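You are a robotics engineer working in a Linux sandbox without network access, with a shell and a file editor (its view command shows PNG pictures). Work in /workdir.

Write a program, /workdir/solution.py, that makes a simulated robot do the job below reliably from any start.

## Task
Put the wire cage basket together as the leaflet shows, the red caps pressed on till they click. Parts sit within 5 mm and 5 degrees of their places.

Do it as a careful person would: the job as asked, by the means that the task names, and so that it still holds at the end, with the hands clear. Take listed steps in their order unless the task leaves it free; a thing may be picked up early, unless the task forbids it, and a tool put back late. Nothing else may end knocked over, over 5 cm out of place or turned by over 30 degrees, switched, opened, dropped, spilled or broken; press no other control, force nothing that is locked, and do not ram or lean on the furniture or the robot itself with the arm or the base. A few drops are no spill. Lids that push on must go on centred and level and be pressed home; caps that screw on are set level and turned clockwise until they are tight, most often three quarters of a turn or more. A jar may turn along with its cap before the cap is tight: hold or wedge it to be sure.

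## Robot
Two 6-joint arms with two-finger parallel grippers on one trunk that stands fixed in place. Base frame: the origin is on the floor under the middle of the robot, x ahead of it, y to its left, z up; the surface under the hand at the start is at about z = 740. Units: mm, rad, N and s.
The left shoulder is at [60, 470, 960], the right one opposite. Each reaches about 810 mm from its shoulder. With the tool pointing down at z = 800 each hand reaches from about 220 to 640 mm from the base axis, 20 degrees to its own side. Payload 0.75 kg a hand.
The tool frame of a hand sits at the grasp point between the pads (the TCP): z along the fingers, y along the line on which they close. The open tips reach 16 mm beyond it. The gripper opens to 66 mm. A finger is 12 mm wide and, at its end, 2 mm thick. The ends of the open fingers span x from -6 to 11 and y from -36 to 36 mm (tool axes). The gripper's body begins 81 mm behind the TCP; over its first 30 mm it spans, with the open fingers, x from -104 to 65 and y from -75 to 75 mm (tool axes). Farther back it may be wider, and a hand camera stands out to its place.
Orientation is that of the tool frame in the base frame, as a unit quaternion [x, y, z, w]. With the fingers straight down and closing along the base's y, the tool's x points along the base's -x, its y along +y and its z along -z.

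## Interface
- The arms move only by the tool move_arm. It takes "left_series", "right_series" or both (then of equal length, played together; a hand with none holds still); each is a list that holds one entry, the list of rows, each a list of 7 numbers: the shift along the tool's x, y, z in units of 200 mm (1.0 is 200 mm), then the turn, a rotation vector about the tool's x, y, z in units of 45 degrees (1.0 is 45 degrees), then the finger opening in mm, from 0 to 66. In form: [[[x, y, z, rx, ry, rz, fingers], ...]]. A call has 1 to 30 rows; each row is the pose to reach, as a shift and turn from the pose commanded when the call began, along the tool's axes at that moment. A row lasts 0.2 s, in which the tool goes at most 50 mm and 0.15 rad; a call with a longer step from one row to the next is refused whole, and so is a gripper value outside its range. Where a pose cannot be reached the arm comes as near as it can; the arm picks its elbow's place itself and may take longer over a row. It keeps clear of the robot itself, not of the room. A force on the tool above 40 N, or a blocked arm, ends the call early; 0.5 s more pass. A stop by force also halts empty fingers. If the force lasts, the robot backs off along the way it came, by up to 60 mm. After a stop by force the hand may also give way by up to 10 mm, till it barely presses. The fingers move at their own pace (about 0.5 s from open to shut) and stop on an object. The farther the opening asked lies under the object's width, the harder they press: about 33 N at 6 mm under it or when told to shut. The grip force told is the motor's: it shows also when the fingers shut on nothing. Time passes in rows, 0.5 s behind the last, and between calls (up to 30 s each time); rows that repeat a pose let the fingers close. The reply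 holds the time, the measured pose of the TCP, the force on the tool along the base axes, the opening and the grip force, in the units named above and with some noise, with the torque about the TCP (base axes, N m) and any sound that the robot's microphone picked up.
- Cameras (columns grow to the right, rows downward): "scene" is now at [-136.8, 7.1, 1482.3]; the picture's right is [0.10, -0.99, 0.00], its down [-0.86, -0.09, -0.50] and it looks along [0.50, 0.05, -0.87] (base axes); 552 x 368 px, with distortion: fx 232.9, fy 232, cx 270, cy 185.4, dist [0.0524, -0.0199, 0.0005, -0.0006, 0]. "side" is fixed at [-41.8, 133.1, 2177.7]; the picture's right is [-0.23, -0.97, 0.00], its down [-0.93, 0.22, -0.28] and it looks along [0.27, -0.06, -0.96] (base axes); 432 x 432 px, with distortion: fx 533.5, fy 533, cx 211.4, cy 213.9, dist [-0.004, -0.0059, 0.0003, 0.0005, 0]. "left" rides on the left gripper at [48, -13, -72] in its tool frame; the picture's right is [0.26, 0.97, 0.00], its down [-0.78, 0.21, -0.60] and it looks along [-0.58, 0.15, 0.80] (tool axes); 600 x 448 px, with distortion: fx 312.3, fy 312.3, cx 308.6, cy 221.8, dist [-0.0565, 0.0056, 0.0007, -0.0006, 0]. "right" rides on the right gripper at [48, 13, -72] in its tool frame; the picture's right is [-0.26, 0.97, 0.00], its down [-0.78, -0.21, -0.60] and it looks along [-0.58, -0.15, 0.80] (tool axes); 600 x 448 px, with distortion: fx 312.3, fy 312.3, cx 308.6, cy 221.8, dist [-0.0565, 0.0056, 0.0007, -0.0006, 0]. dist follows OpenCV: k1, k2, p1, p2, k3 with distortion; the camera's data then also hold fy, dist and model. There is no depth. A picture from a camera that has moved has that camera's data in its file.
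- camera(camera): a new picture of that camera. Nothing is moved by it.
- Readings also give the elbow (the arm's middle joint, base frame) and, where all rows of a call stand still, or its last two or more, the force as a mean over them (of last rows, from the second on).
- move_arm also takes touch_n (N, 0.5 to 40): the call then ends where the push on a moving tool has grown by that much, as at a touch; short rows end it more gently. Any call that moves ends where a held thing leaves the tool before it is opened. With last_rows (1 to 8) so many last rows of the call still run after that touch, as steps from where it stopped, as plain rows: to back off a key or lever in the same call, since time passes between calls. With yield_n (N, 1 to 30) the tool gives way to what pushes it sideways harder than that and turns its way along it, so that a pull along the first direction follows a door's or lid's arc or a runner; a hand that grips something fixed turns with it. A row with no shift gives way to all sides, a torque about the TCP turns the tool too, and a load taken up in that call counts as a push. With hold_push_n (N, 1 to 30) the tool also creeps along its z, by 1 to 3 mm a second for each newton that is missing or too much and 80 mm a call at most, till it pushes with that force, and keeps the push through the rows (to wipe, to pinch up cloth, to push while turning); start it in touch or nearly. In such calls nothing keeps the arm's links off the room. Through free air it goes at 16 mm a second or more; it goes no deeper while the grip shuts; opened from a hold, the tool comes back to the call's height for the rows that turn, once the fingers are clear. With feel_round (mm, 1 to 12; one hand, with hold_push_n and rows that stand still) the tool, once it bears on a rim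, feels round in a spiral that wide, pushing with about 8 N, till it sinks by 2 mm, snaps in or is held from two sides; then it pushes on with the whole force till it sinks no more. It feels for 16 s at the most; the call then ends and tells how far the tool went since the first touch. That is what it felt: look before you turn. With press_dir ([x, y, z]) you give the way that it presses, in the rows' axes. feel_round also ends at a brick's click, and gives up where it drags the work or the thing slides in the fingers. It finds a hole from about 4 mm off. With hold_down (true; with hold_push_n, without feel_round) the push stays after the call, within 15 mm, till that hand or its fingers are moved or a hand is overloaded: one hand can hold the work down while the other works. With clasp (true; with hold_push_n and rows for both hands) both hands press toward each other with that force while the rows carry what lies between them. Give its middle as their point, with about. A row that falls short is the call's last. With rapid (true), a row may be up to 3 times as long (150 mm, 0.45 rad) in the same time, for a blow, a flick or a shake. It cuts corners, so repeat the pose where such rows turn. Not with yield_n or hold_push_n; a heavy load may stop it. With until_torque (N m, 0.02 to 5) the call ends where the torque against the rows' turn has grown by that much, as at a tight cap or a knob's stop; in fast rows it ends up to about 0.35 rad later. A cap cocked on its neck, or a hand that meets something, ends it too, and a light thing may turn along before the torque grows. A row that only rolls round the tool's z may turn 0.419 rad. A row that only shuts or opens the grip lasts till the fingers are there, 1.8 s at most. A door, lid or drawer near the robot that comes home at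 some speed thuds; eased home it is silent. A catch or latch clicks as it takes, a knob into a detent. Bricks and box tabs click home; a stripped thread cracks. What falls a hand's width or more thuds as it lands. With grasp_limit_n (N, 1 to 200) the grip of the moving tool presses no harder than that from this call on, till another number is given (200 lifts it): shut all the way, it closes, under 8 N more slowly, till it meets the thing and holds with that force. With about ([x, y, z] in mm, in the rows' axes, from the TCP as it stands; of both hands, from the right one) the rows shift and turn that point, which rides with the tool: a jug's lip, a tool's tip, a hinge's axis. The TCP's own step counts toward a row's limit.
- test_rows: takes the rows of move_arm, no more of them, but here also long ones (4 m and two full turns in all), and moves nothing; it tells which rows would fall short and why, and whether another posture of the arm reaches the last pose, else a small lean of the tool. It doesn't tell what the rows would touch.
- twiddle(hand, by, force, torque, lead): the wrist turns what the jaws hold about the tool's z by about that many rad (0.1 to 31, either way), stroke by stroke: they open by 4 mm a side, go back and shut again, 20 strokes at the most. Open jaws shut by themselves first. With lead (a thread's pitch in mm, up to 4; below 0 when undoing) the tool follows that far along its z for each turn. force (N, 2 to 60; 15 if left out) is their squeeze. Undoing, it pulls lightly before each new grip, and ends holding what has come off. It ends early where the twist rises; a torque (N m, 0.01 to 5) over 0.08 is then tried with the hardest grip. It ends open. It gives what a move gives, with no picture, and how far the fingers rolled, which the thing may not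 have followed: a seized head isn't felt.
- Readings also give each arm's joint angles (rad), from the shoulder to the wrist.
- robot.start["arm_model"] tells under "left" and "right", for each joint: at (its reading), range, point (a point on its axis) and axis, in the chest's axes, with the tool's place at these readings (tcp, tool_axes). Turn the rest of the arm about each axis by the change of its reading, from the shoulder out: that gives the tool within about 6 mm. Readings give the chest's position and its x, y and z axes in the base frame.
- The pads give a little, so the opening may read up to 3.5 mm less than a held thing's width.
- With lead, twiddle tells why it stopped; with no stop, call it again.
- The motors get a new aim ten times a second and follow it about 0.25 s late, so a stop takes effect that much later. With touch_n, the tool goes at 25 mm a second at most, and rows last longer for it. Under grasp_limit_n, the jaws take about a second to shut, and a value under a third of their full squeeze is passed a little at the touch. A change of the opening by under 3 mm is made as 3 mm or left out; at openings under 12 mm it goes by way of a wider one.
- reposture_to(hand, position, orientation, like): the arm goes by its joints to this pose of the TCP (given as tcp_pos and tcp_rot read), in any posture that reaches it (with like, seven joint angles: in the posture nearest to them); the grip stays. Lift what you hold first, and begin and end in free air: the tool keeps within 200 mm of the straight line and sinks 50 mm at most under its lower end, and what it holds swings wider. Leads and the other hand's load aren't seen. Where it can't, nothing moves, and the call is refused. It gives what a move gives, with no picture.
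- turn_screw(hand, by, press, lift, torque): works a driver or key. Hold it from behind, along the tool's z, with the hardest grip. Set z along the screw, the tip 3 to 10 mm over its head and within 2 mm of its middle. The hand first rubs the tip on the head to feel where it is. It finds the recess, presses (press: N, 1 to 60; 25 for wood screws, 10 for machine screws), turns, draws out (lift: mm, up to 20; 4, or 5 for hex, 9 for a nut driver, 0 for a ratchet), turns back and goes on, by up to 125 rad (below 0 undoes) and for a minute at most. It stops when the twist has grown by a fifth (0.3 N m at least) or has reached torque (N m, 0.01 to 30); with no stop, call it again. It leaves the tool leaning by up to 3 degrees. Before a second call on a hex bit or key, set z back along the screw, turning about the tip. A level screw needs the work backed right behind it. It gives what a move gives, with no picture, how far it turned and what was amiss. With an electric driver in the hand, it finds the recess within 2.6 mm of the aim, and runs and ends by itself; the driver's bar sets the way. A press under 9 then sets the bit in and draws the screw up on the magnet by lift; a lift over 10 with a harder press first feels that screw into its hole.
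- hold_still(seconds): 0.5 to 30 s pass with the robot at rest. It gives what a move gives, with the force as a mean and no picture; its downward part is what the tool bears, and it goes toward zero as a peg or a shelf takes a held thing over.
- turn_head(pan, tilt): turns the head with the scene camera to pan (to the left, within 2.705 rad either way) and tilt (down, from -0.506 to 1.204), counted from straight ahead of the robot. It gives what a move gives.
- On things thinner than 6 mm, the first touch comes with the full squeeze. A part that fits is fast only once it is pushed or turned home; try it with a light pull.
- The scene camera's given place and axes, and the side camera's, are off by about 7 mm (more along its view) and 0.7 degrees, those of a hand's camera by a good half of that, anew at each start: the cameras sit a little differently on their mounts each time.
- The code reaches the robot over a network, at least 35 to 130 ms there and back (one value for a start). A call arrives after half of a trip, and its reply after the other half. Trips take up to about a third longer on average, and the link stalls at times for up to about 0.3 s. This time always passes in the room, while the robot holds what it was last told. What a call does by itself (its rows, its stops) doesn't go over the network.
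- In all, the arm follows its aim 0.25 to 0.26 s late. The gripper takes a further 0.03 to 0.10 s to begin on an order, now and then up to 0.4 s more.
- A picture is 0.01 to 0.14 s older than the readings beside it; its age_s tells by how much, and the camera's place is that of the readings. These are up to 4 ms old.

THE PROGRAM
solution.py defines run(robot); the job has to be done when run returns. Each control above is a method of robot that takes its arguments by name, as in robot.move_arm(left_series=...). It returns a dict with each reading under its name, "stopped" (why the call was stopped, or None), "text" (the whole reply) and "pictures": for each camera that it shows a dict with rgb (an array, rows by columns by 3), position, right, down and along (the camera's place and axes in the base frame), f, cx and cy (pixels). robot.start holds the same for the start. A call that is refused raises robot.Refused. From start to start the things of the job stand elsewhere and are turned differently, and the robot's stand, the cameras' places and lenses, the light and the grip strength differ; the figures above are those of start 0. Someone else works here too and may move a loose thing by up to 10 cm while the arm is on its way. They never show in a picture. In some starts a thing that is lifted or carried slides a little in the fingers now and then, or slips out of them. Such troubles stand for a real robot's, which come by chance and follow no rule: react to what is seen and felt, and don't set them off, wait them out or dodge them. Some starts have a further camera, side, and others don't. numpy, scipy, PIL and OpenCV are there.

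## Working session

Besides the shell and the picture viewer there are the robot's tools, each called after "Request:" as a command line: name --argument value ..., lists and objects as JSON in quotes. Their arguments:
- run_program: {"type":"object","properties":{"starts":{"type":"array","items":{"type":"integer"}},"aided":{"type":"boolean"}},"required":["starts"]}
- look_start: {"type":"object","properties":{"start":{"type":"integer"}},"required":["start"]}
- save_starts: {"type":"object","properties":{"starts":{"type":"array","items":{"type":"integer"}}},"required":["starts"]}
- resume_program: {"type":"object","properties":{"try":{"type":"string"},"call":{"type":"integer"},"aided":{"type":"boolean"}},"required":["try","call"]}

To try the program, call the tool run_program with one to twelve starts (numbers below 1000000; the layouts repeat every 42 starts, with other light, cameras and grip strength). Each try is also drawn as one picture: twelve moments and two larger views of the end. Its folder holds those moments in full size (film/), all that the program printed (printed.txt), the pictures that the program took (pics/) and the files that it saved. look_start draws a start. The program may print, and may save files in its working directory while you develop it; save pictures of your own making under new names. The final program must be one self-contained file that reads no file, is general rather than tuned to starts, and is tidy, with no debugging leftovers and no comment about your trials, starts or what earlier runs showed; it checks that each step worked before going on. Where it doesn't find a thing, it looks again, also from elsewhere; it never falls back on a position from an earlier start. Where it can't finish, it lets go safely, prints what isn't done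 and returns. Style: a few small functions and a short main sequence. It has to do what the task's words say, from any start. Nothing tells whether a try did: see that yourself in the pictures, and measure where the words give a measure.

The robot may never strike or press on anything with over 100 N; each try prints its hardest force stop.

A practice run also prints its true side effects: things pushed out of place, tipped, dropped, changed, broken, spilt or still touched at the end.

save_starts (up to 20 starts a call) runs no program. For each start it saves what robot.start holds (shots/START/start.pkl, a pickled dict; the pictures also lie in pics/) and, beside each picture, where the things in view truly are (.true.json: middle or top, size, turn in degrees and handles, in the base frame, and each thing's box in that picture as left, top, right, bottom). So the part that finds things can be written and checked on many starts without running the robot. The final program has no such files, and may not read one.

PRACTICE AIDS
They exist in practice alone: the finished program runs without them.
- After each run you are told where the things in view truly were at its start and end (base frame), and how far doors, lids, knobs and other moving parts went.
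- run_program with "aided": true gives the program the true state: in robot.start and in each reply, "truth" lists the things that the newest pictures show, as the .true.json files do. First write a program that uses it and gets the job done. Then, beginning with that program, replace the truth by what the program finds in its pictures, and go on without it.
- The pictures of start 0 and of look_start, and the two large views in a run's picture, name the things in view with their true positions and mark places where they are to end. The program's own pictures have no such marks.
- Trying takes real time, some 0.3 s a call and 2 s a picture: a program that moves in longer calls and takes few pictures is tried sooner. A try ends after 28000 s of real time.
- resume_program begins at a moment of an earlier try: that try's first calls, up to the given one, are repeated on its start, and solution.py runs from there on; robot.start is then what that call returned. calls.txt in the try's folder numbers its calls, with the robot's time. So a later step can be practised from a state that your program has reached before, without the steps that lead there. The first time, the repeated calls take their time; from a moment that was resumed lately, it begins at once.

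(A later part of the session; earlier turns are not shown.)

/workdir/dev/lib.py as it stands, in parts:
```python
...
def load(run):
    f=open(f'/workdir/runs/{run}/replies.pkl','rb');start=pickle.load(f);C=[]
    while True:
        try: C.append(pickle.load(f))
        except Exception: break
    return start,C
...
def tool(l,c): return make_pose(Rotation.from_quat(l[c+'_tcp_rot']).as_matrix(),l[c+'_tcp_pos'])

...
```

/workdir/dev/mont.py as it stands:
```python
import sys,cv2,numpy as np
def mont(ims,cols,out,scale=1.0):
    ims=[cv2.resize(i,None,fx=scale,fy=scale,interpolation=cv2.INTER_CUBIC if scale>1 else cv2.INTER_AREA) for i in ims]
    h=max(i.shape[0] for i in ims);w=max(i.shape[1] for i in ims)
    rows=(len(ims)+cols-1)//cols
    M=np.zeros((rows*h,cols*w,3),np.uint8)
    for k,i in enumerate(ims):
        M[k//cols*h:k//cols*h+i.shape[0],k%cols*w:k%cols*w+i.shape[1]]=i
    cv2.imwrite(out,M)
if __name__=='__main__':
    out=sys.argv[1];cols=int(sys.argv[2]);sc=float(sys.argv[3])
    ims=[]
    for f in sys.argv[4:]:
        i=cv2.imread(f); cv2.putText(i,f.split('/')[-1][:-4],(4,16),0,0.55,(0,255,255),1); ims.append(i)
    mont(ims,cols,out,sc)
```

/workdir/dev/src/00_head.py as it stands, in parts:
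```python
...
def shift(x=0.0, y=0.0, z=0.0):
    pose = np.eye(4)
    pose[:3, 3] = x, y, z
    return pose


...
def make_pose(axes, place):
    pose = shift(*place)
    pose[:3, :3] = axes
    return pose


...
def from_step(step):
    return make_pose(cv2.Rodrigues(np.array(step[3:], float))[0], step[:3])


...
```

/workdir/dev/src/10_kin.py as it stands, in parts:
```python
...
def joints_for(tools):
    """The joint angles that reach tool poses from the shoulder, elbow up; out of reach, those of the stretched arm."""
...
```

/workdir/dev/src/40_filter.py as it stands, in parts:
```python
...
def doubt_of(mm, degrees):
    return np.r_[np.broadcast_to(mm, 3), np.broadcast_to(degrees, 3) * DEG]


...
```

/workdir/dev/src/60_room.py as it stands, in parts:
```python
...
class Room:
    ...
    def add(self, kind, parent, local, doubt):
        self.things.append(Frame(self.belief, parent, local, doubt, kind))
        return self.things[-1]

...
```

```bash
cd /workdir/dev; export OMP_NUM_THREADS=1 OPENBLAS_NUM_THREADS=1; python3 - <<'E'
from lib import *
np.set_printoptions(precision=3)
s,C=load('021_start11')
for i in list(range(192,204))+list(range(218,236)):
    n,kw,r=C[i-1]
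    if n=='camera': continue
    key=[k for k in kw if 'series' in k]
    print(i,n,(key[0],len(kw[key[0]][0]),np.array(kw[key[0]][0][-1])*[200,200,200,45,45,45,1]) if key else kw, '\n    ',r['left_tcp_pos'],r['left_joint angles'],r['left_contact_force'],r['left_grip_width'],r['stopped'])
print(C[196][2]['text'])
print(C[197][2]['text'])
E
```

```text
192 move_arm ('left_series', 4, array([ 1.999, -0.328, -0.187,  0.062,  0.01 ,  0.054, 26.   ])) 
     [327.2, 268.3, 837.0] [0.866, 0.518, 0.0, 1.768, -0.375, 1.431, 2.683] [-1.5, 1.1, 0.9] 25.9 None
193 move_arm ('left_series', 2, array([0., 0., 0., 0., 0., 0., 0.])) 
     [326.4, 268.2, 836.1] [0.867, 0.522, 0.0, 1.768, -0.377, 1.431, 2.684] [-2.1, 3.7, 3.5] 5.5 None
194 move_arm ('left_series', 4, array([ -8.752,  -0.235, -12.588,   0.505,   0.768,  -0.248,   0.   ])) 
     [325.9, 269.2, 841.9] [0.867, 0.511, 0.0, 1.768, -0.375, 1.449, 2.681] [1.8, -1.5, -5.2] 5.5 None
195 move_arm ('left_series', 4, array([-6.849, -0.216, -8.862,  0.239,  0.379, -0.057,  0.   ])) 
     [326.2, 268.6, 854.4] [0.867, 0.476, 0.0, 1.768, -0.374, 1.466, 2.669] [4.1, -4.2, -3.6] 5.5 None
196 move_arm ('left_series', 4, array([-5.097, -2.137, -9.765,  0.124, -0.085,  0.008,  0.   ])) 
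     [326.5, 268.9, 864.0] [0.867, 0.461, 0.0, 1.759, -0.374, 1.494, 2.655] [-1.1, 1.1, 0.4] 0.0 stopped in row 4 (left hand): the held thing left the tool; the commanded pose is now the measured one
197 reposture_to {'hand': 'left', 'position': [328.9252609205737, 266.78080331286026, 871.0764592372983], 'like': [-0.8671384494602077, 0.44233537888805763, 0.0, 1.7545987968162264, 0.3781131117008826, 1.4981690974141317, -2.655594351971674], 'orientation': [0.6964105867473483, -0.6417253105792298, -0.23006171354235658, -0.2242153616284124]} 
     [332.3, 260.2, 863.8] [0.831, 0.414, 0.0, 1.777, -0.307, 1.398, 2.541] [-0.2, 0.5, 0.5] 0.0 stopped (left hand): the force on the tool passed its limit at 42 N (the readings are from after the stop); the commanded pose is now the measured one
198 move_arm ('left_series', 2, array([ 0.,  0.,  0.,  0.,  0.,  0., 26.])) 
     [332.3, 260.7, 864.0] [0.831, 0.414, 0.0, 1.777, -0.309, 1.4, 2.541] [-0.5, 0.8, 0.8] 25.9 None
199 move_arm ('left_series', 10, array([  1.643,  -6.851, -62.902,  -0.56 ,   8.476,   3.823,  26.   ])) 
     [340.8, 232.1, 907.1] [0.813, 0.367, 0.0, 1.646, -0.206, 1.489, 2.4] [-0.1, -0.4, -3.8] 25.9 None
200 move_arm ('left_series', 25, array([-424.559, -121.991, -272.213,   80.037,  -44.536,   50.416,   26.   ])) 
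     [510.4, 521.3, 1302.9] [-0.241, -0.293, 0.0, 1.62, 0.639, 0.51, -0.487] [2.0, 0.8, -1.4] 25.9 None
203 move_arm ('left_series', 26, array([432.406,  65.968,   1.025, 103.588,  23.266,  44.89 ,  66.   ])) 
     [445.0, 527.5, 880.9] [-0.436, 0.724, 0.0, 1.395, 0.609, 1.831, -2.524] [-6.0, -2.8, 0.7] 66.0 None
218 move_arm ('right_series', 27, array([-306.474, -665.549, -408.507,   38.195,  -33.313,   10.404,   66.   ])) 
     [517.3, 516.7, 1297.1] [-0.223, -0.276, 0.0, 1.616, 0.621, 0.503, -0.473] [1.8, 0.1, -0.1] 66.0 None
219 move_arm ('left_series', 21, array([ 474.381, -148.906,  -91.034,   74.332,   43.241,   47.416,   66.   ])) 
     [339.5, 316.1, 877.7] [0.11, 0.08, 0.0, 2.309, 0.869, 0.932, -2.011] [-0.5, 0.0, 2.0] 66.0 None
221 move_arm ('left_series', 9, array([-1.646, -0.524, 18.172, -1.908, -1.566, -0.849, 26.   ])) 
     [337.5, 304.4, 860.3] [0.14, 0.126, 0.0, 2.346, 0.977, 0.857, -2.079] [3.9, 0.3, -1.2] 25.9 None
223 move_arm ('left_series', 9, array([ 0.961, -1.489, 30.367,  0.23 ,  0.141, -0.087, 26.   ])) 
     [335.8, 285.5, 835.1] [0.206, 0.209, 0.0, 2.351, 1.077, 0.78, -2.152] [5.1, -0.3, -2.4] 25.9 None
224 move_arm ('left_series', 11, array([-0.458,  0.218, -0.54 , -0.11 , -0.04 ,  0.083, 26.   ])) 
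     [336.7, 285.9, 836.4] [0.206, 0.206, 0.0, 2.349, 1.077, 0.78, -2.15] [4.5, -0.7, -3.5] 25.9 None
225 move_arm ('left_series', 10, array([ 0.394, -6.65 ,  0.   , -0.222,  1.045,  0.743, 26.   ])) 
     [329.1, 285.3, 836.5] [0.222, 0.187, 0.0, 2.37, 1.066, 0.764, -2.147] [4.8, -0.8, -0.8] 25.9 None
226 move_arm ('left_series', 10, array([ 0.011, -0.013,  0.018,  0.002,  0.002,  0.   , 26.   ])) 
     [329.1, 285.2, 836.4] [0.223, 0.187, 0.0, 2.37, 1.063, 0.763, -2.14] [4.8, -1.3, -3.3] 25.9 None
227 move_arm ('left_series', 10, array([ 0.   , -0.   ,  0.   ,  0.   ,  0.   ,  0.001, 26.   ])) 
     [329.8, 286.1, 836.2] [0.22, 0.187, 0.0, 2.374, 1.072, 0.761, -2.149] [4.6, -0.1, -2.6] 25.9 None
228 move_arm ('left_series', 10, array([ 0.   , -0.002,  0.001,  0.   ,  0.   ,  0.001, 26.   ])) 
     [329.9, 285.6, 836.4] [0.223, 0.185, 0.0, 2.37, 1.063, 0.757, -2.14] [4.5, -0.5, -2.8] 25.9 None
229 move_arm ('left_series', 10, array([ 0.001, -0.002,  0.002,  0.   ,  0.   ,  0.001, 26.   ])) 
     [329.6, 285.5, 836.9] [0.222, 0.183, 0.0, 2.372, 1.065, 0.761, -2.147] [4.4, -0.5, -3.5] 25.9 None
230 move_arm ('left_series', 2, array([0., 0., 0., 0., 0., 0., 0.])) 
     [330.9, 286.5, 836.6] [0.22, 0.182, 0.0, 2.372, 1.063, 0.754, -2.136] [5.5, -1.2, 0.4] 6.0 None
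231 move_arm ('left_series', 7, array([-10.261,  -0.389,   2.025,   3.504,  -6.257,   0.75 ,   0.   ])) 
     [332.5, 280.4, 839.6] [0.178, 0.239, 0.0, 2.346, 1.14, 0.866, -2.243] [3.5, -0.3, -4.7] 6.5 None
232 move_arm ('left_series', 9, array([-5.124, -2.002, -6.679,  0.241,  0.176, -0.21 ,  0.   ])) 
     [333.2, 279.1, 849.9] [0.178, 0.211, 0.0, 2.335, 1.112, 0.892, -2.194] [7.9, -2.2, -4.2] 6.1 None
233 move_arm ('left_series', 10, array([-6.181, -0.254, -7.879, -0.076, -0.102, -0.007,  0.   ])) 
     [333.7, 280.2, 859.8] [0.173, 0.182, 0.0, 2.328, 1.086, 0.913, -2.154] [6.8, -2.0, -6.3] 6.0 None
234 move_arm ('left_series', 9, array([-16.186,   8.877, -19.818,  -0.362,  -1.567,  -0.286,   0.   ])) 
     [339.8, 281.6, 882.5] [0.154, 0.14, 0.0, 2.292, 1.042, 0.979, -2.098] [4.3, 0.2, -4.1] 5.5 None
time: 394.1
left_tcp_pos: [332.3, 260.2, 863.8]
left_tcp_rot: [0.689, -0.676, -0.201, -0.166]
left_contact_force: [-0.2, 0.5, 0.5]
left_wrist_torque: [-0.15, -0.03, -0.03]
left_grip_width: 0.0
left_grip_force: 26.0
left_joint angles: [0.831, 0.414, 0.0, 1.777, -0.307, 1.398, 2.541]
left_elbow: [177.9, 341.2, 1210.8]
right_tcp_pos: [472.5, -470.4, 1349.7]
right_tcp_rot: [0.002, 0.747, -0.001, 0.665]
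right_contact_force: [-1.2, 0.2, -1.6]
right_wrist_torque: [0.02, -0.15, 0.01]
right_grip_width: 48.4
right_grip_force: 0.1
right_joint angles: [0.002, -0.403, 0.0, 1.585, -0.009, 0.508, 0.009]
right_elbow: [-3.0, -470.0, 1258.8]
chest position: [0.3, 0.1, 960.1]
chest axes: [[1.0, 0.0, 0.0], [0.0, 1.0, 0.0], [0.0, 0.0, 1.0]]
head pan, tilt: [0.002, 0.848]
stops so far: 1, the hardest at 42 N
stopped (left hand): the force on the tool passed its limit at 42 N (the readings are from after the stop); the commanded pose is now the measured one
time: 395.3
left_tcp_pos: [332.3, 260.7, 864.0]
left_tcp_rot: [0.689, -0.676, -0.202, -0.166]
left_contact_force: [-0.5, 0.8, 0.8]
left_mean force: [-0.72, 1.0, 0.48]
left_wrist_torque: [-0.13, -0.04, -0.02]
left_grip_width: 25.9
left_grip_force: 0.0
left_joint angles: [0.831, 0.414, 0.0, 1.777, -0.309, 1.4, 2.541]
left_elbow: [177.9, 341.2, 1210.8]
right_tcp_pos: [472.6, -470.3, 1349.8]
right_tcp_rot: [0.002, 0.747, -0.001, 0.665]
right_contact_force: [0.2, -0.7, -1.0]
right_mean force: [-1.12, 0.01, -1.33]
right_wrist_torque: [-0.02, -0.13, 0.0]
right_grip_width: 48.4
right_grip_force: 0.0
right_joint angles: [0.002, -0.403, 0.0, 1.585, -0.009, 0.508, 0.009]
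right_elbow: [-3.0, -470.0, 1258.8]
left joints allow a turn about the tool's z of: [5.585, -0.524]
chest position: [0.3, 0.1, 960.1]
chest axes: [[1.0, 0.0, 0.0], [0.0, 1.0, 0.0], [0.0, 0.0, 1.0]]
head pan, tilt: [0.002, 0.848]
stops so far: 1, the hardest at 42 N
```

```bash
cd /workdir/dev; export OMP_NUM_THREADS=1 OPENBLAS_NUM_THREADS=1; cat sub.py; cat src/70_plan.py src/78_hunt.py
```

```text
def sub(f,a,b):
    f='/workdir/dev/'+('src/' if f[0].isdigit() else '')+f
    s=open(f).read();assert s.count(a)==1,(f,a,s.count(a));open(f,'w').write(s.replace(a,b))
def swap(f,a,z,b):
    "replace from a up to (not including) z; z=None: to the end"
    f='/workdir/dev/'+('src/' if f[0].isdigit() else '')+f
    s=open(f).read();i=s.index(a);j=s.index(z,i+1) if z else len(s);open(f,'w').write(s[:i]+b+s[j:])


# ---------------------------------------------------------------- planning grasps and views

STAND_OFF, HAND_GAP = 55.0, 12.0
ATTITUDES = np.array([turn('z', yaw * DEG) @ turn('y', pitch * DEG) @ turn('x', roll * DEG) for yaw in range(0, 360, 20)
                      for pitch in range(-150, 181, 30) for roll in range(-90, 91, 30)])
Hold = collections.namedtuple('Hold', 'arm grasp q cost')


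def strain(q):
    """The cost of a posture: none well inside the joints' ranges, endless at their ends."""
    room = np.minimum(q - JOINT_LIMITS[0], JOINT_LIMITS[1] - q) - [0, 0.01, 0.2, 0, 0.05, 0.04]
    return 9 * np.sum(np.where(room < 0, np.inf, np.maximum(1 - room / [0.1, 0.19, 0.5, 0.4, 0.3, 0.3], 0) ** 3), axis=-1)


def crowding(gaps, enough=16.0):
    return np.inf if gaps.min() < 1.5 else 12 * np.linalg.norm(np.maximum(1 - gaps / enough, 0) ** 3)


def tipping(kind, grasp, a, b):
    """The cost of a panel's tipping over on the direct way from one posture to another."""
    q = np.moveaxis(np.linspace(a, b, 5), -1, 0)
    tool = turn('y', q[1] + q[2]) @ turn('z', q[3]) @ turn('y', q[4]) @ turn('z', q[5])
    upright = tool[..., 2, :3] @ (kind.up_at(grasp) @ grasp[:3, :3])
    return (kind in PANELS) * 30 * (upright[::4].min(0) - upright.min(0)) ** 2


def opening_for(kind, grasp):
    return kind.width_at(grasp) + 20


def cheapest(costs, surcharge):
    """The least cost and its index, given lower bounds and a function that works out the rest for an index."""
    best = np.inf, None
    for index in np.argsort(costs)[:200]:
        if costs[index] < best[0] - 0.1:
            best = min(best, (costs[index] + surcharge(index), index), key=lambda entry: entry[0])
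    return best


def rate_grasp(arm, kind, grasp, pose, lift, obstacles, held=False):
    """The cost of holding a part at a pose and a lift above it, and the twin of that pose that is best for it."""
    def crowded(k):
        stages = (near[k], opening), ((near[k] + back[k]) / 2, opening), (back[k], OPEN)
        return crowding(np.min([obstacles.gaps(arm.points(q, hand_points(width))) for q, width in stages], axis=0))

    tools, opening = pose @ kind.twins @ grasp, opening_for(kind, grasp)
    above, near, back = arm.joints_to(np.array([shift(z=lift) @ tools, tools, tools @ shift(z=-STAND_OFF)]))
    costs = np.max([strain(above), strain(near), strain(back) / 2], axis=0)
    cost, index = cheapest(costs + tipping(kind, grasp, arm.q, above) if held else costs, crowded)
    return cost, None if index is None else kind.twins[index]


def rate_grasps(room, kind, pose, lift, obstacles):
    """The ways to hold a part at a pose, by arm and grasp number."""
    holds = {}
    for arm, (number, (grasp, price)) in itertools.product(room.arms, enumerate(kind.grasps)):
        cost, twin = rate_grasp(arm, kind, grasp, pose, lift, obstacles)
        if twin is not None:
            holds[arm, number] = Hold(arm, twin @ grasp, arm.joints_to(pose @ twin @ grasp), cost + price)
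    return holds


def by_cost(holds):
    return sorted(holds.values(), key=lambda hold: hold.cost)


def meeting_pose(room, part, holds):
    """A pose in the air at which both arms reach their grasps on a part: if it can be, low and well over the table,
    upright, and near the postures that the arms come from and go on to."""
    def crowded(k):
        clouds = [hold.arm.points(q[k], hand_points(OPEN)) for hold, q in postures]
        apart = [Boxes(postures[a][0].arm.bulk(postures[a][1][k])[:2]).clearance(clouds[b]) for a, b in ((0, 2), (2, 0))]
        return crowding(np.r_[apart, obstacles.gaps(np.r_[(*clouds, apply(poses[k], part.kind.points))])] - 20, 20)

    obstacles = room.obstacles([part])
    places = np.array([shift(room.front + x, y, TABLE + z) for x in (30, 90, 150) for y in (-70, 70) for z in (160, 220, 280, 340)])
    poses = (places[:, None] @ ATTITUDES @ shift(*-part.kind.middle)).reshape(-1, 4, 4)
    postures = [(hold, hold.arm.joints_to(poses @ hold.grasp @ shift(z=-back))) for hold in holds for back in (0, STAND_OFF)]
    costs = sum(strain(q) / 2 + abs(q[:, 3]) / 10 + abs(q - hold.q).sum(1) / 12 for hold, q in postures)
    costs += (15 if part.kind in PANELS else 2) * (1 - poses[:, 2, :3] @ part.kind.up_at(holds[0].grasp) + abs(poses[:, 2, 1]) / 4)
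    costs += np.repeat((places[:, 2, 3] - TABLE) / 150 + ((places[:, 0, 3] - room.front - 150) / 80) ** 2, len(ATTITUDES))
    for hold, q in postures[::2]:
        tips = tipping(part.kind, hold.grasp, hold.q, q[costs < np.inf]) * (hold.q is not PARKED)
        costs[costs < np.inf] += np.where(tips < 6, tips, np.inf)
    index = cheapest(costs, crowded)[1]
    return None if index is None else poses[index]


def hands_apart(kind, grasp, other, gap):
    boxes = Boxes([(grasp, hand_bulk(kind.width_at(grasp) + 10))])
    stages = (0, opening_for(kind, other)), (STAND_OFF, OPEN)
    return all(boxes.clearance(apply(other @ shift(z=-back), hand_points(width))) > gap for back, width in stages)


def plan_meeting(room, part, given, taken, gap):
    """The twin of the taker's grasp with which a part can be handed over, and the part's pose for that; or None."""
    for grasp in part.kind.twins @ taken.grasp:
        if hands_apart(part.kind, given.grasp, grasp, gap):
            pose = meeting_pose(room, part, [given, taken._replace(grasp=grasp)])
            if pose is not None:
                return grasp, pose


def plan_handover(room, part, given, puts, gap):
    """A meeting after which the other arm can place a part, or else hand it back for that; or None."""
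    kind, taker = part.kind, room.other(given.arm)
    lasts = [twin @ put.grasp for put in by_cost(puts) if put.arm is given.arm for twin in kind.twins][:60]
    middles = (Hold(taker, grasp, PARKED, price) for grasp, price in sorted(kind.grasps, key=lambda entry: entry[1])
               if any(hands_apart(kind, given.grasp, twin @ grasp, gap) for twin in kind.twins)
               and any(hands_apart(kind, grasp, last, HAND_GAP) for last in lasts))
    holds = itertools.chain((put for put in by_cost(puts) if put.arm is taker), middles)
    return next(filter(None, (plan_meeting(room, part, given, taken, gap) for taken in holds)), None)


def plan_pick(room, parts, puts):
    """Which of some parts to pick up and how, given the holds that can put it in place."""
    picks = [(part, key, pick) for part in parts
             for key, pick in rate_grasps(room, part.kind, part.pose, 50, room.obstacles([part])).items()]
    plans = []
    for (part, key, pick), (put_key, put) in itertools.product(picks, puts.items()):
        if key == put_key:
            extra = tipping(part.kind, pick.grasp, pick.q, put.q) - part.kind.grasps[key[1]][1]
            plans.append((pick.cost + put.cost + extra, part, pick, None))
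        elif put.arm is not pick.arm and part.kind is not CAP:
            plans.append((pick.cost + put.cost + 5, part, pick, put))
    for rank, (cost, part, pick, taken) in enumerate(sorted(plans, key=lambda plan: plan[0])):
        if not taken or rank < 5000 and plan_meeting(room, part, pick, taken, HAND_GAP):
            note('plan', part.kind.name, cost, pick.arm.side, describe(pick.grasp), bool(taken))  # DEV
            return part, pick
    for part, _, pick in sorted(picks, key=lambda entry: entry[2].cost)[:60]:
        if plan_handover(room, part, pick, puts, HAND_GAP - 2):
            note('plan', part.kind.name, 100 + pick.cost, pick.arm.side, describe(pick.grasp))  # DEV
            return part, pick
    dump('noplan', (room, parts, puts))  # DEV
    raise Trouble(f'the hands cannot bring a {parts[0].kind.name} to its place')


def gazes(arm, target, distances, obstacles):
    """Postures from which an arm's camera has a point in the free part of its picture."""
    heading = np.arctan2(*(target - arm.shoulder)[1::-1]) / DEG + arm.belief.random.uniform(-10, 10)
    for distance, swing, tilt in itertools.product(distances, (0, -25, 25, -50, 50, -75, 75), (25, 0, 50, -20)):
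        seen = apply(arm.camera.local, np.array([0, -0.28, 0.96]) * distance)
        q = arm.joints_to(grasp_at(target, heading + swing, tilt) @ PAD @ shift(*-seen))
        if strain(q) < 4 and obstacles.clearance(arm.points(q, hand_points(OPEN))) > 30:
            yield q


def relative_motion(thing, other, points):
    """How points move with one thing against another, per unit of each of the belief's corrections."""
    motion = thing.locate()[1] - other.locate()[1]
    return np.concatenate([twists(shift(*-point))[:3] @ motion for point in points])


def turn_to(room, arm, target, motion, drop=0.0, distances=(180, 230, 290, 360, 440, 530)):
    """Brings an arm's camera to where its picture of a point tells most about some motion.
    It leaves room for the other hand to go down by a drop, and to draw back."""
    belief, here, root = room.belief, arm.q, room.belief.root()

    def doubt_left(q):
        arm.q = q
        samples = belief.visible(arm.lens, arm.camera, room.things, room.screens(arm))
        before_deck = hidden(9 * samples['point'], DECK.far, inverse(arm.camera.pose) @ room.all(DECK)[0].pose)
        samples, arm.q = select(samples, ~before_deck | (samples['tone'] != WIRE)), here
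        of_load = np.array([thing is other.load for thing in room.things])[samples['thing']]
        shown = 300 + of_load * samples['weight'] @ np.sqrt(abs(samples['point'][:, 2]))
        return np.sum(motion @ narrowed(root, samples['rate'] @ root, samples['trust'] / 3) * motion) / shown ** 2

    other = room.other(arm)
    leeway = [shift(z=-down) @ other.pose @ shift(z=-back) for down in (0, drop) for back in (0, STAND_OFF)]
    obstacles = room.obstacles(more=[bulk for tool in leeway for bulk in other.bulk(other.joints_to(tool))])
    postures = list(itertools.islice(gazes(arm, target, distances, obstacles), 28))
    if len(postures) < 3: note('few gazes', len(postures))  # DEV
    if postures:
        travel(room, arm, min(postures, key=doubt_left), OPEN)


# ---------------------------------------------------------------- finding a part that has fallen or swung

WAYS = 12   # directions of edges that are told apart
FLIPS = np.array([np.eye(4)] + [turn(axis, np.pi) for axis in 'xyz'])


def way_of(dx, dy):
    return np.rint(np.arctan2(dy, dx) * (WAYS / np.pi)).astype(int) % WAYS


class Clue:
    """The edges in a picture that no known thing accounts for, made ready for trying many poses of a part."""

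    def __init__(self, room, view, camera, part):
        others, self.eye = [thing for thing in room.things if thing is not part], camera.pose
        self.view, self.marks = view, part.kind.far.marks()
        rays = np.dstack([(np.dstack(np.meshgrid(*map(np.arange, view.size))) - view.centre) / view.focal, np.ones(view.size[::-1])])
        shade = 30 * colour_maps(view, self.eye)['red'] if part.kind is CAP else view.image.mean(2) / view.grain
        shade = cv2.remap(shade, np.float32(view.project(rays)), None, cv2.INTER_LINEAR, borderMode=cv2.BORDER_REPLICATE)
        dx, dy = cv2.Sobel(shade, -1, 1, 0), cv2.Sobel(shade, -1, 0, 1)
        edges = (cv2.Canny(np.int16(dx), np.int16(dy), 12, 24, L2gradient=True) > 0) & (way_of(dy, -dx) == np.arange(WAYS)[:, None, None])
        samples, known = room.belief.visible(view, camera, others, room.screens(camera.parent)), np.zeros_like(edges)
        known[(way_of(*(samples['normal'][:, ::-1] * [1, -1]).T), *self.pixels(*(samples['point'][:, :2] / samples['point'][:, 2:]).T))] = True
        edges &= ~maximum_filter(known, (3, 7, 7), mode='wrap')
        self.away = np.array([cv2.distanceTransform(np.uint8(~layer), cv2.DIST_L2, 3) for layer in maximum_filter(edges, (3, 1, 1), mode='wrap')])
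        coarse = 2000 * rays[2::4, 2::4]
        depth = 2000 * np.min([free_share(coarse.reshape(-1, 3), shape, inverse(self.eye) @ pose, grow)
                               for shape, pose, grow in room.screens(camera.parent, others, -2)], axis=0)
        self.depth = np.pad(cv2.resize(depth.reshape(coarse.shape[:2]), view.size - 8, interpolation=cv2.INTER_NEAREST), 4)

    def focus(self, blur):
        """Sets how many pixels off a mark may lie. Where edges are dense, a hit counts for less."""
        hit = np.exp(-0.5 * (self.away / blur) ** 2)
        self.worth = hit - 0.15 - 0.5 * np.array([cv2.blur(layer, (41, 41)) for layer in hit])

    def pixels(self, x, y):
        view = self.view
        return [(value * float(view.focal[k]) + float(view.centre[k] + 0.5)).clip(0, view.size[k] - 1).astype(int) for k, value in ((1, y), (0, x))]

    def rate(self, poses):
        (x, y, z), (dx, dy, dz) = (np.moveaxis(np.float32(inverse(self.eye) @ poses)[:, :3] @ marks, 1, 0) for marks in self.marks)
        x, y = x / z.clip(1), y / z.clip(1)
        row, column = self.pixels(x, y)
        return np.mean(self.worth[way_of(dx - x * dz, dy - y * dz), row, column] * (z < self.depth[row, column]), axis=1)


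def jolts(random, count, mm, degrees):
    """Random motions, from a tenth of a size up to all of it."""
    steps = random.normal(size=(count, 6)) * doubt_of(mm, degrees) * 0.1 ** random.random((count, 1))
    motions = np.tile(np.eye(4), (count, 1, 1))
    motions[:, :3, :3], motions[:, :3, 3] = Rotation.from_rotvec(steps[:, 3:]).as_matrix(), steps[:, :3]
    return motions


def fallen_poses(random, kind, place, spread, count=30000):
    """Random poses in which a part may have come to rest near a place: flat or leaning, on the table or on something."""
    yaw, side, end = random.uniform(0, 4, (3, count)) * np.pi / 2
    level = random.random(count) < 0.5
    poses = turn('z', yaw) @ turn('x', side - level * (side % (np.pi / 2))) @ turn('y', end - end % (np.pi / 2)) @ shift(*-kind.middle)
    poses[:, :2, 3] += place[:2] + jolts(random, count, spread, 0)[:, :2, 3]
    poses[:, 2, 3] = TABLE + random.choice([0, 0, 12, 32, 50], count) - np.min(poses[:, 2, :3] @ kind.points.T, axis=1)
    return poses


def unlikeliness(part):
    """A function that tells how unlikely poses are for a part, given where it was thought to be."""
    def fallen(poses):
        sunk = TABLE - np.min(poses[:, 2, :3] @ corners.T + poses[:, 2, 3:], axis=1)
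        gone = np.linalg.norm((poses - was)[:, :2] @ np.r_[part.kind.middle, 1], axis=1)
        return (sunk - 4).clip(0) / 100 + gone / 4000 + (1 - poses[:, 2, 2]) / 40

    def swung(poses):
        tools = np.linalg.inv(poses) @ was @ grasp
        slid, twisted = np.linalg.norm((tools - grasp)[:, :3] @ PAD[:, 3], axis=1), abs((tools - grasp)[:, :3, 1] @ edge)
        return (slid - 15).clip(0) / 100 + (twisted - 0.1).clip(0) + (1 - tools[:, :3, 2] @ grasp[:3, 2]) / 40

    was, corners = part.pose, box_points(part.kind.bulk[0], 999)
    grasp = inverse(part.on_parent) @ inverse(PAD)
    edge = np.cross(part.kind.up_at(grasp), (0, 1, 0)) if part.kind in PANELS else (0, 0, 1)
    return fallen if part.parent.kind else swung


def best_poses(random, kind, clues, poses, penalty):
    """Improves many guesses at a part's pose by random changes, keeping ever fewer. Gives them, best first, and its score."""
    def rate(poses):
        return np.mean([clue.rate(poses) for clue in clues], axis=0) - penalty(poses)

    middle, size = shift(*kind.middle), np.ptp(kind.bulk[0], axis=1)
    for blur, keep in ((7, 3000), (6, 1000), (5, 500), (4, 200), (3, 80), (2, 30), (1.5, 10)):
        for clue in clues:
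            clue.focus(blur)
        poses = poses[np.argsort(-np.concatenate([rate(some) for some in np.array_split(poses, 10)]))[:keep]]
        for _ in range(6):
            count = 3000 // keep * keep
            motions = jolts(random, count, 3 * blur, 3 * blur)
            leaps = random.random(count) < 0.25
            motions[leaps] = (FLIPS[random.integers(0, 4, count)] @ jolts(random, count, size / 3, 0))[leaps]
            tries = np.r_[[poses], poses @ middle @ motions.reshape(-1, keep, 4, 4) @ inverse(middle)]
            poses = tries[rate(tries.reshape(-1, 4, 4)).reshape(-1, keep).argmax(0), np.arange(keep)]
    note('hunt', np.sort(-rate(poses))[[0, 9]] * -100, [int(100 * clue.rate(poses[[rate(poses).argmax()]])[0]) for clue in clues])  # DEV
    return poses[np.argsort(-rate(poses))], rate(poses).max()


def look_round(room, part, target, distances, clues):
    """Adds clues from the free hands' cameras, each looking at a point from a new side."""
    def merit(q):
        eye = arm.frames(q)[-1] @ arm.camera.local
        around = apply(inverse(eye), target + box_points((-30, 30, -30, 30, 0, 0), 20))
        blocked = np.mean(np.any([hidden(around, shape, inverse(eye) @ pose) for shape, pose, _ in screens], axis=0))
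        ray = unit(eye[:3, 3] - target)
        return min(np.linalg.norm(ray - unit(clue.eye[:3, 3] - target)) for clue in clues) + ray[2] / 3 - blocked - around[0, 2] / 700

    free = sorted((arm for arm in room.arms if not arm.load), key=lambda arm: np.linalg.norm(arm.shoulder - target))
    for arm, count in zip(free, (2, 1)):
        screens = room.screens(arm, [thing for thing in room.things if thing is not part])
        keep_out = [(shift(*target), (-110, 110, -110, 110, -110, 90))] + room.other(arm).bulk()
        postures = list(gazes(arm, target, distances, room.obstacles(more=keep_out)))
        for _ in range(min(count, len(postures))):
            travel(room, arm, max(postures, key=merit), OPEN)
            picture = room.picture(arm)
            room.study(*picture, [part])
            dump('clue', (room, *picture, part))  # DEV
            clues.append(Clue(room, *picture, part))
        park(room, arm)


def find_lost(room):
    """Finds the part that is not where it was thought to be: from afar first, then from nearer."""
    part, random = room.lost, room.belief.random
    holder, penalty, clues = part.parent, unlikeliness(part), [Clue(room, *room.picture(), part)]
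    dump('clue', (room, clues[0].view, room.head, part))  # DEV
    before, poses = part.on_parent, np.array([shift(z=z) @ part.pose for z in range(0, 170, 3)])
    for distances, spread in (((400, 480, 560), 250), ((280, 340, 420, 500), 100)):
        target = apply(part.pose, part.kind.middle)
        look_round(room, part, target, distances, clues)
        guesses = fallen_poses(random, part.kind, target, spread) if holder.kind else holder.pose @ jolts(random, 9000, 20, 90) @ before
        poses, score = best_poses(random, part.kind, clues, np.r_[poses, guesses], penalty)
        part.put(holder, inverse(holder.pose) @ poses[0] if score > 0.12 else before, doubt_of(2.5, 2.5))
        note('FOUND', part.kind.name, part.pose[2, :3], true_of(part))  # DEV
    if score < 0.12:
        raise Trouble(f'the {part.kind.name} is nowhere to be seen')
    room.lost = None
```

```bash
cd /workdir/dev; export OMP_NUM_THREADS=1 OPENBLAS_NUM_THREADS=1; cat > t13.py <<'E'
"""joint error at the end of long moves"""
from lib import *
np.set_printoptions(precision=0)
for run in sys.argv[1:]:
    s,C=load(run);cmd={};E=[]
    for i,(n,kw,r) in enumerate(C):
        if isinstance(r,str): continue
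        if n=='reposture_to': cmd[kw['hand']]=make_pose(Rotation.from_quat(kw['orientation']).as_matrix(),kw['position'])
        if n=='move_arm':
            side=[k for k in kw if 'series' in k][0][:-7];rows=kw[side+'_series'][0]
            if side not in cmd: continue
            cmd[side]=cmd[side]@from_step(np.array(rows[-1][:6])*doubt_of(200,45))
            sh=np.add(s['arm_model'][side]['point'][1], np.round(s['chest position']))
            e=joints_for(shift(*-sh)@tool(r,side))-joints_for(shift(*-sh)@cmd[side])
            if len(rows)>2 and rows[-1]==rows[-3] and np.abs(rows[-1][:3]).max()>0.2: E.append(e*1000)
    E=np.array(E);print(run,len(E),E.min(0),E.max(0))
E
python3 t13.py 021_start{38,102,105,107,110,112,115,118}
```

```text
021_start38 92 [-18.   1.  -9. -23. -10. -28.] [11. 32. 33. 32. 13. 22.]
021_start102 92 [ -7.  -2.  -5. -22. -11. -20.] [ 8. 35. 26. 20. 16. 22.]
021_start105 81 [ -9.  -7. -10. -25. -11. -20.] [ 9. 33. 46. 25. 14. 24.]
021_start107 82 [ -8.  -2.  -7. -24. -12. -19.] [10. 34. 24. 18. 16. 21.]
021_start110 88 [ -9.  -2.  -5. -21. -11. -23.] [ 7. 29. 31. 23. 13. 17.]
021_start112 82 [-12.  -2.  -3. -18. -10. -26.] [ 7. 35. 26. 28. 11. 15.]
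021_start115 92 [-13.  -7.  -6. -21. -15. -30.] [ 9. 29. 30. 30. 19. 22.]
021_start118 83 [-11.  -1.  -7. -27. -12. -31.] [13. 32. 30. 31. 15. 24.]
```

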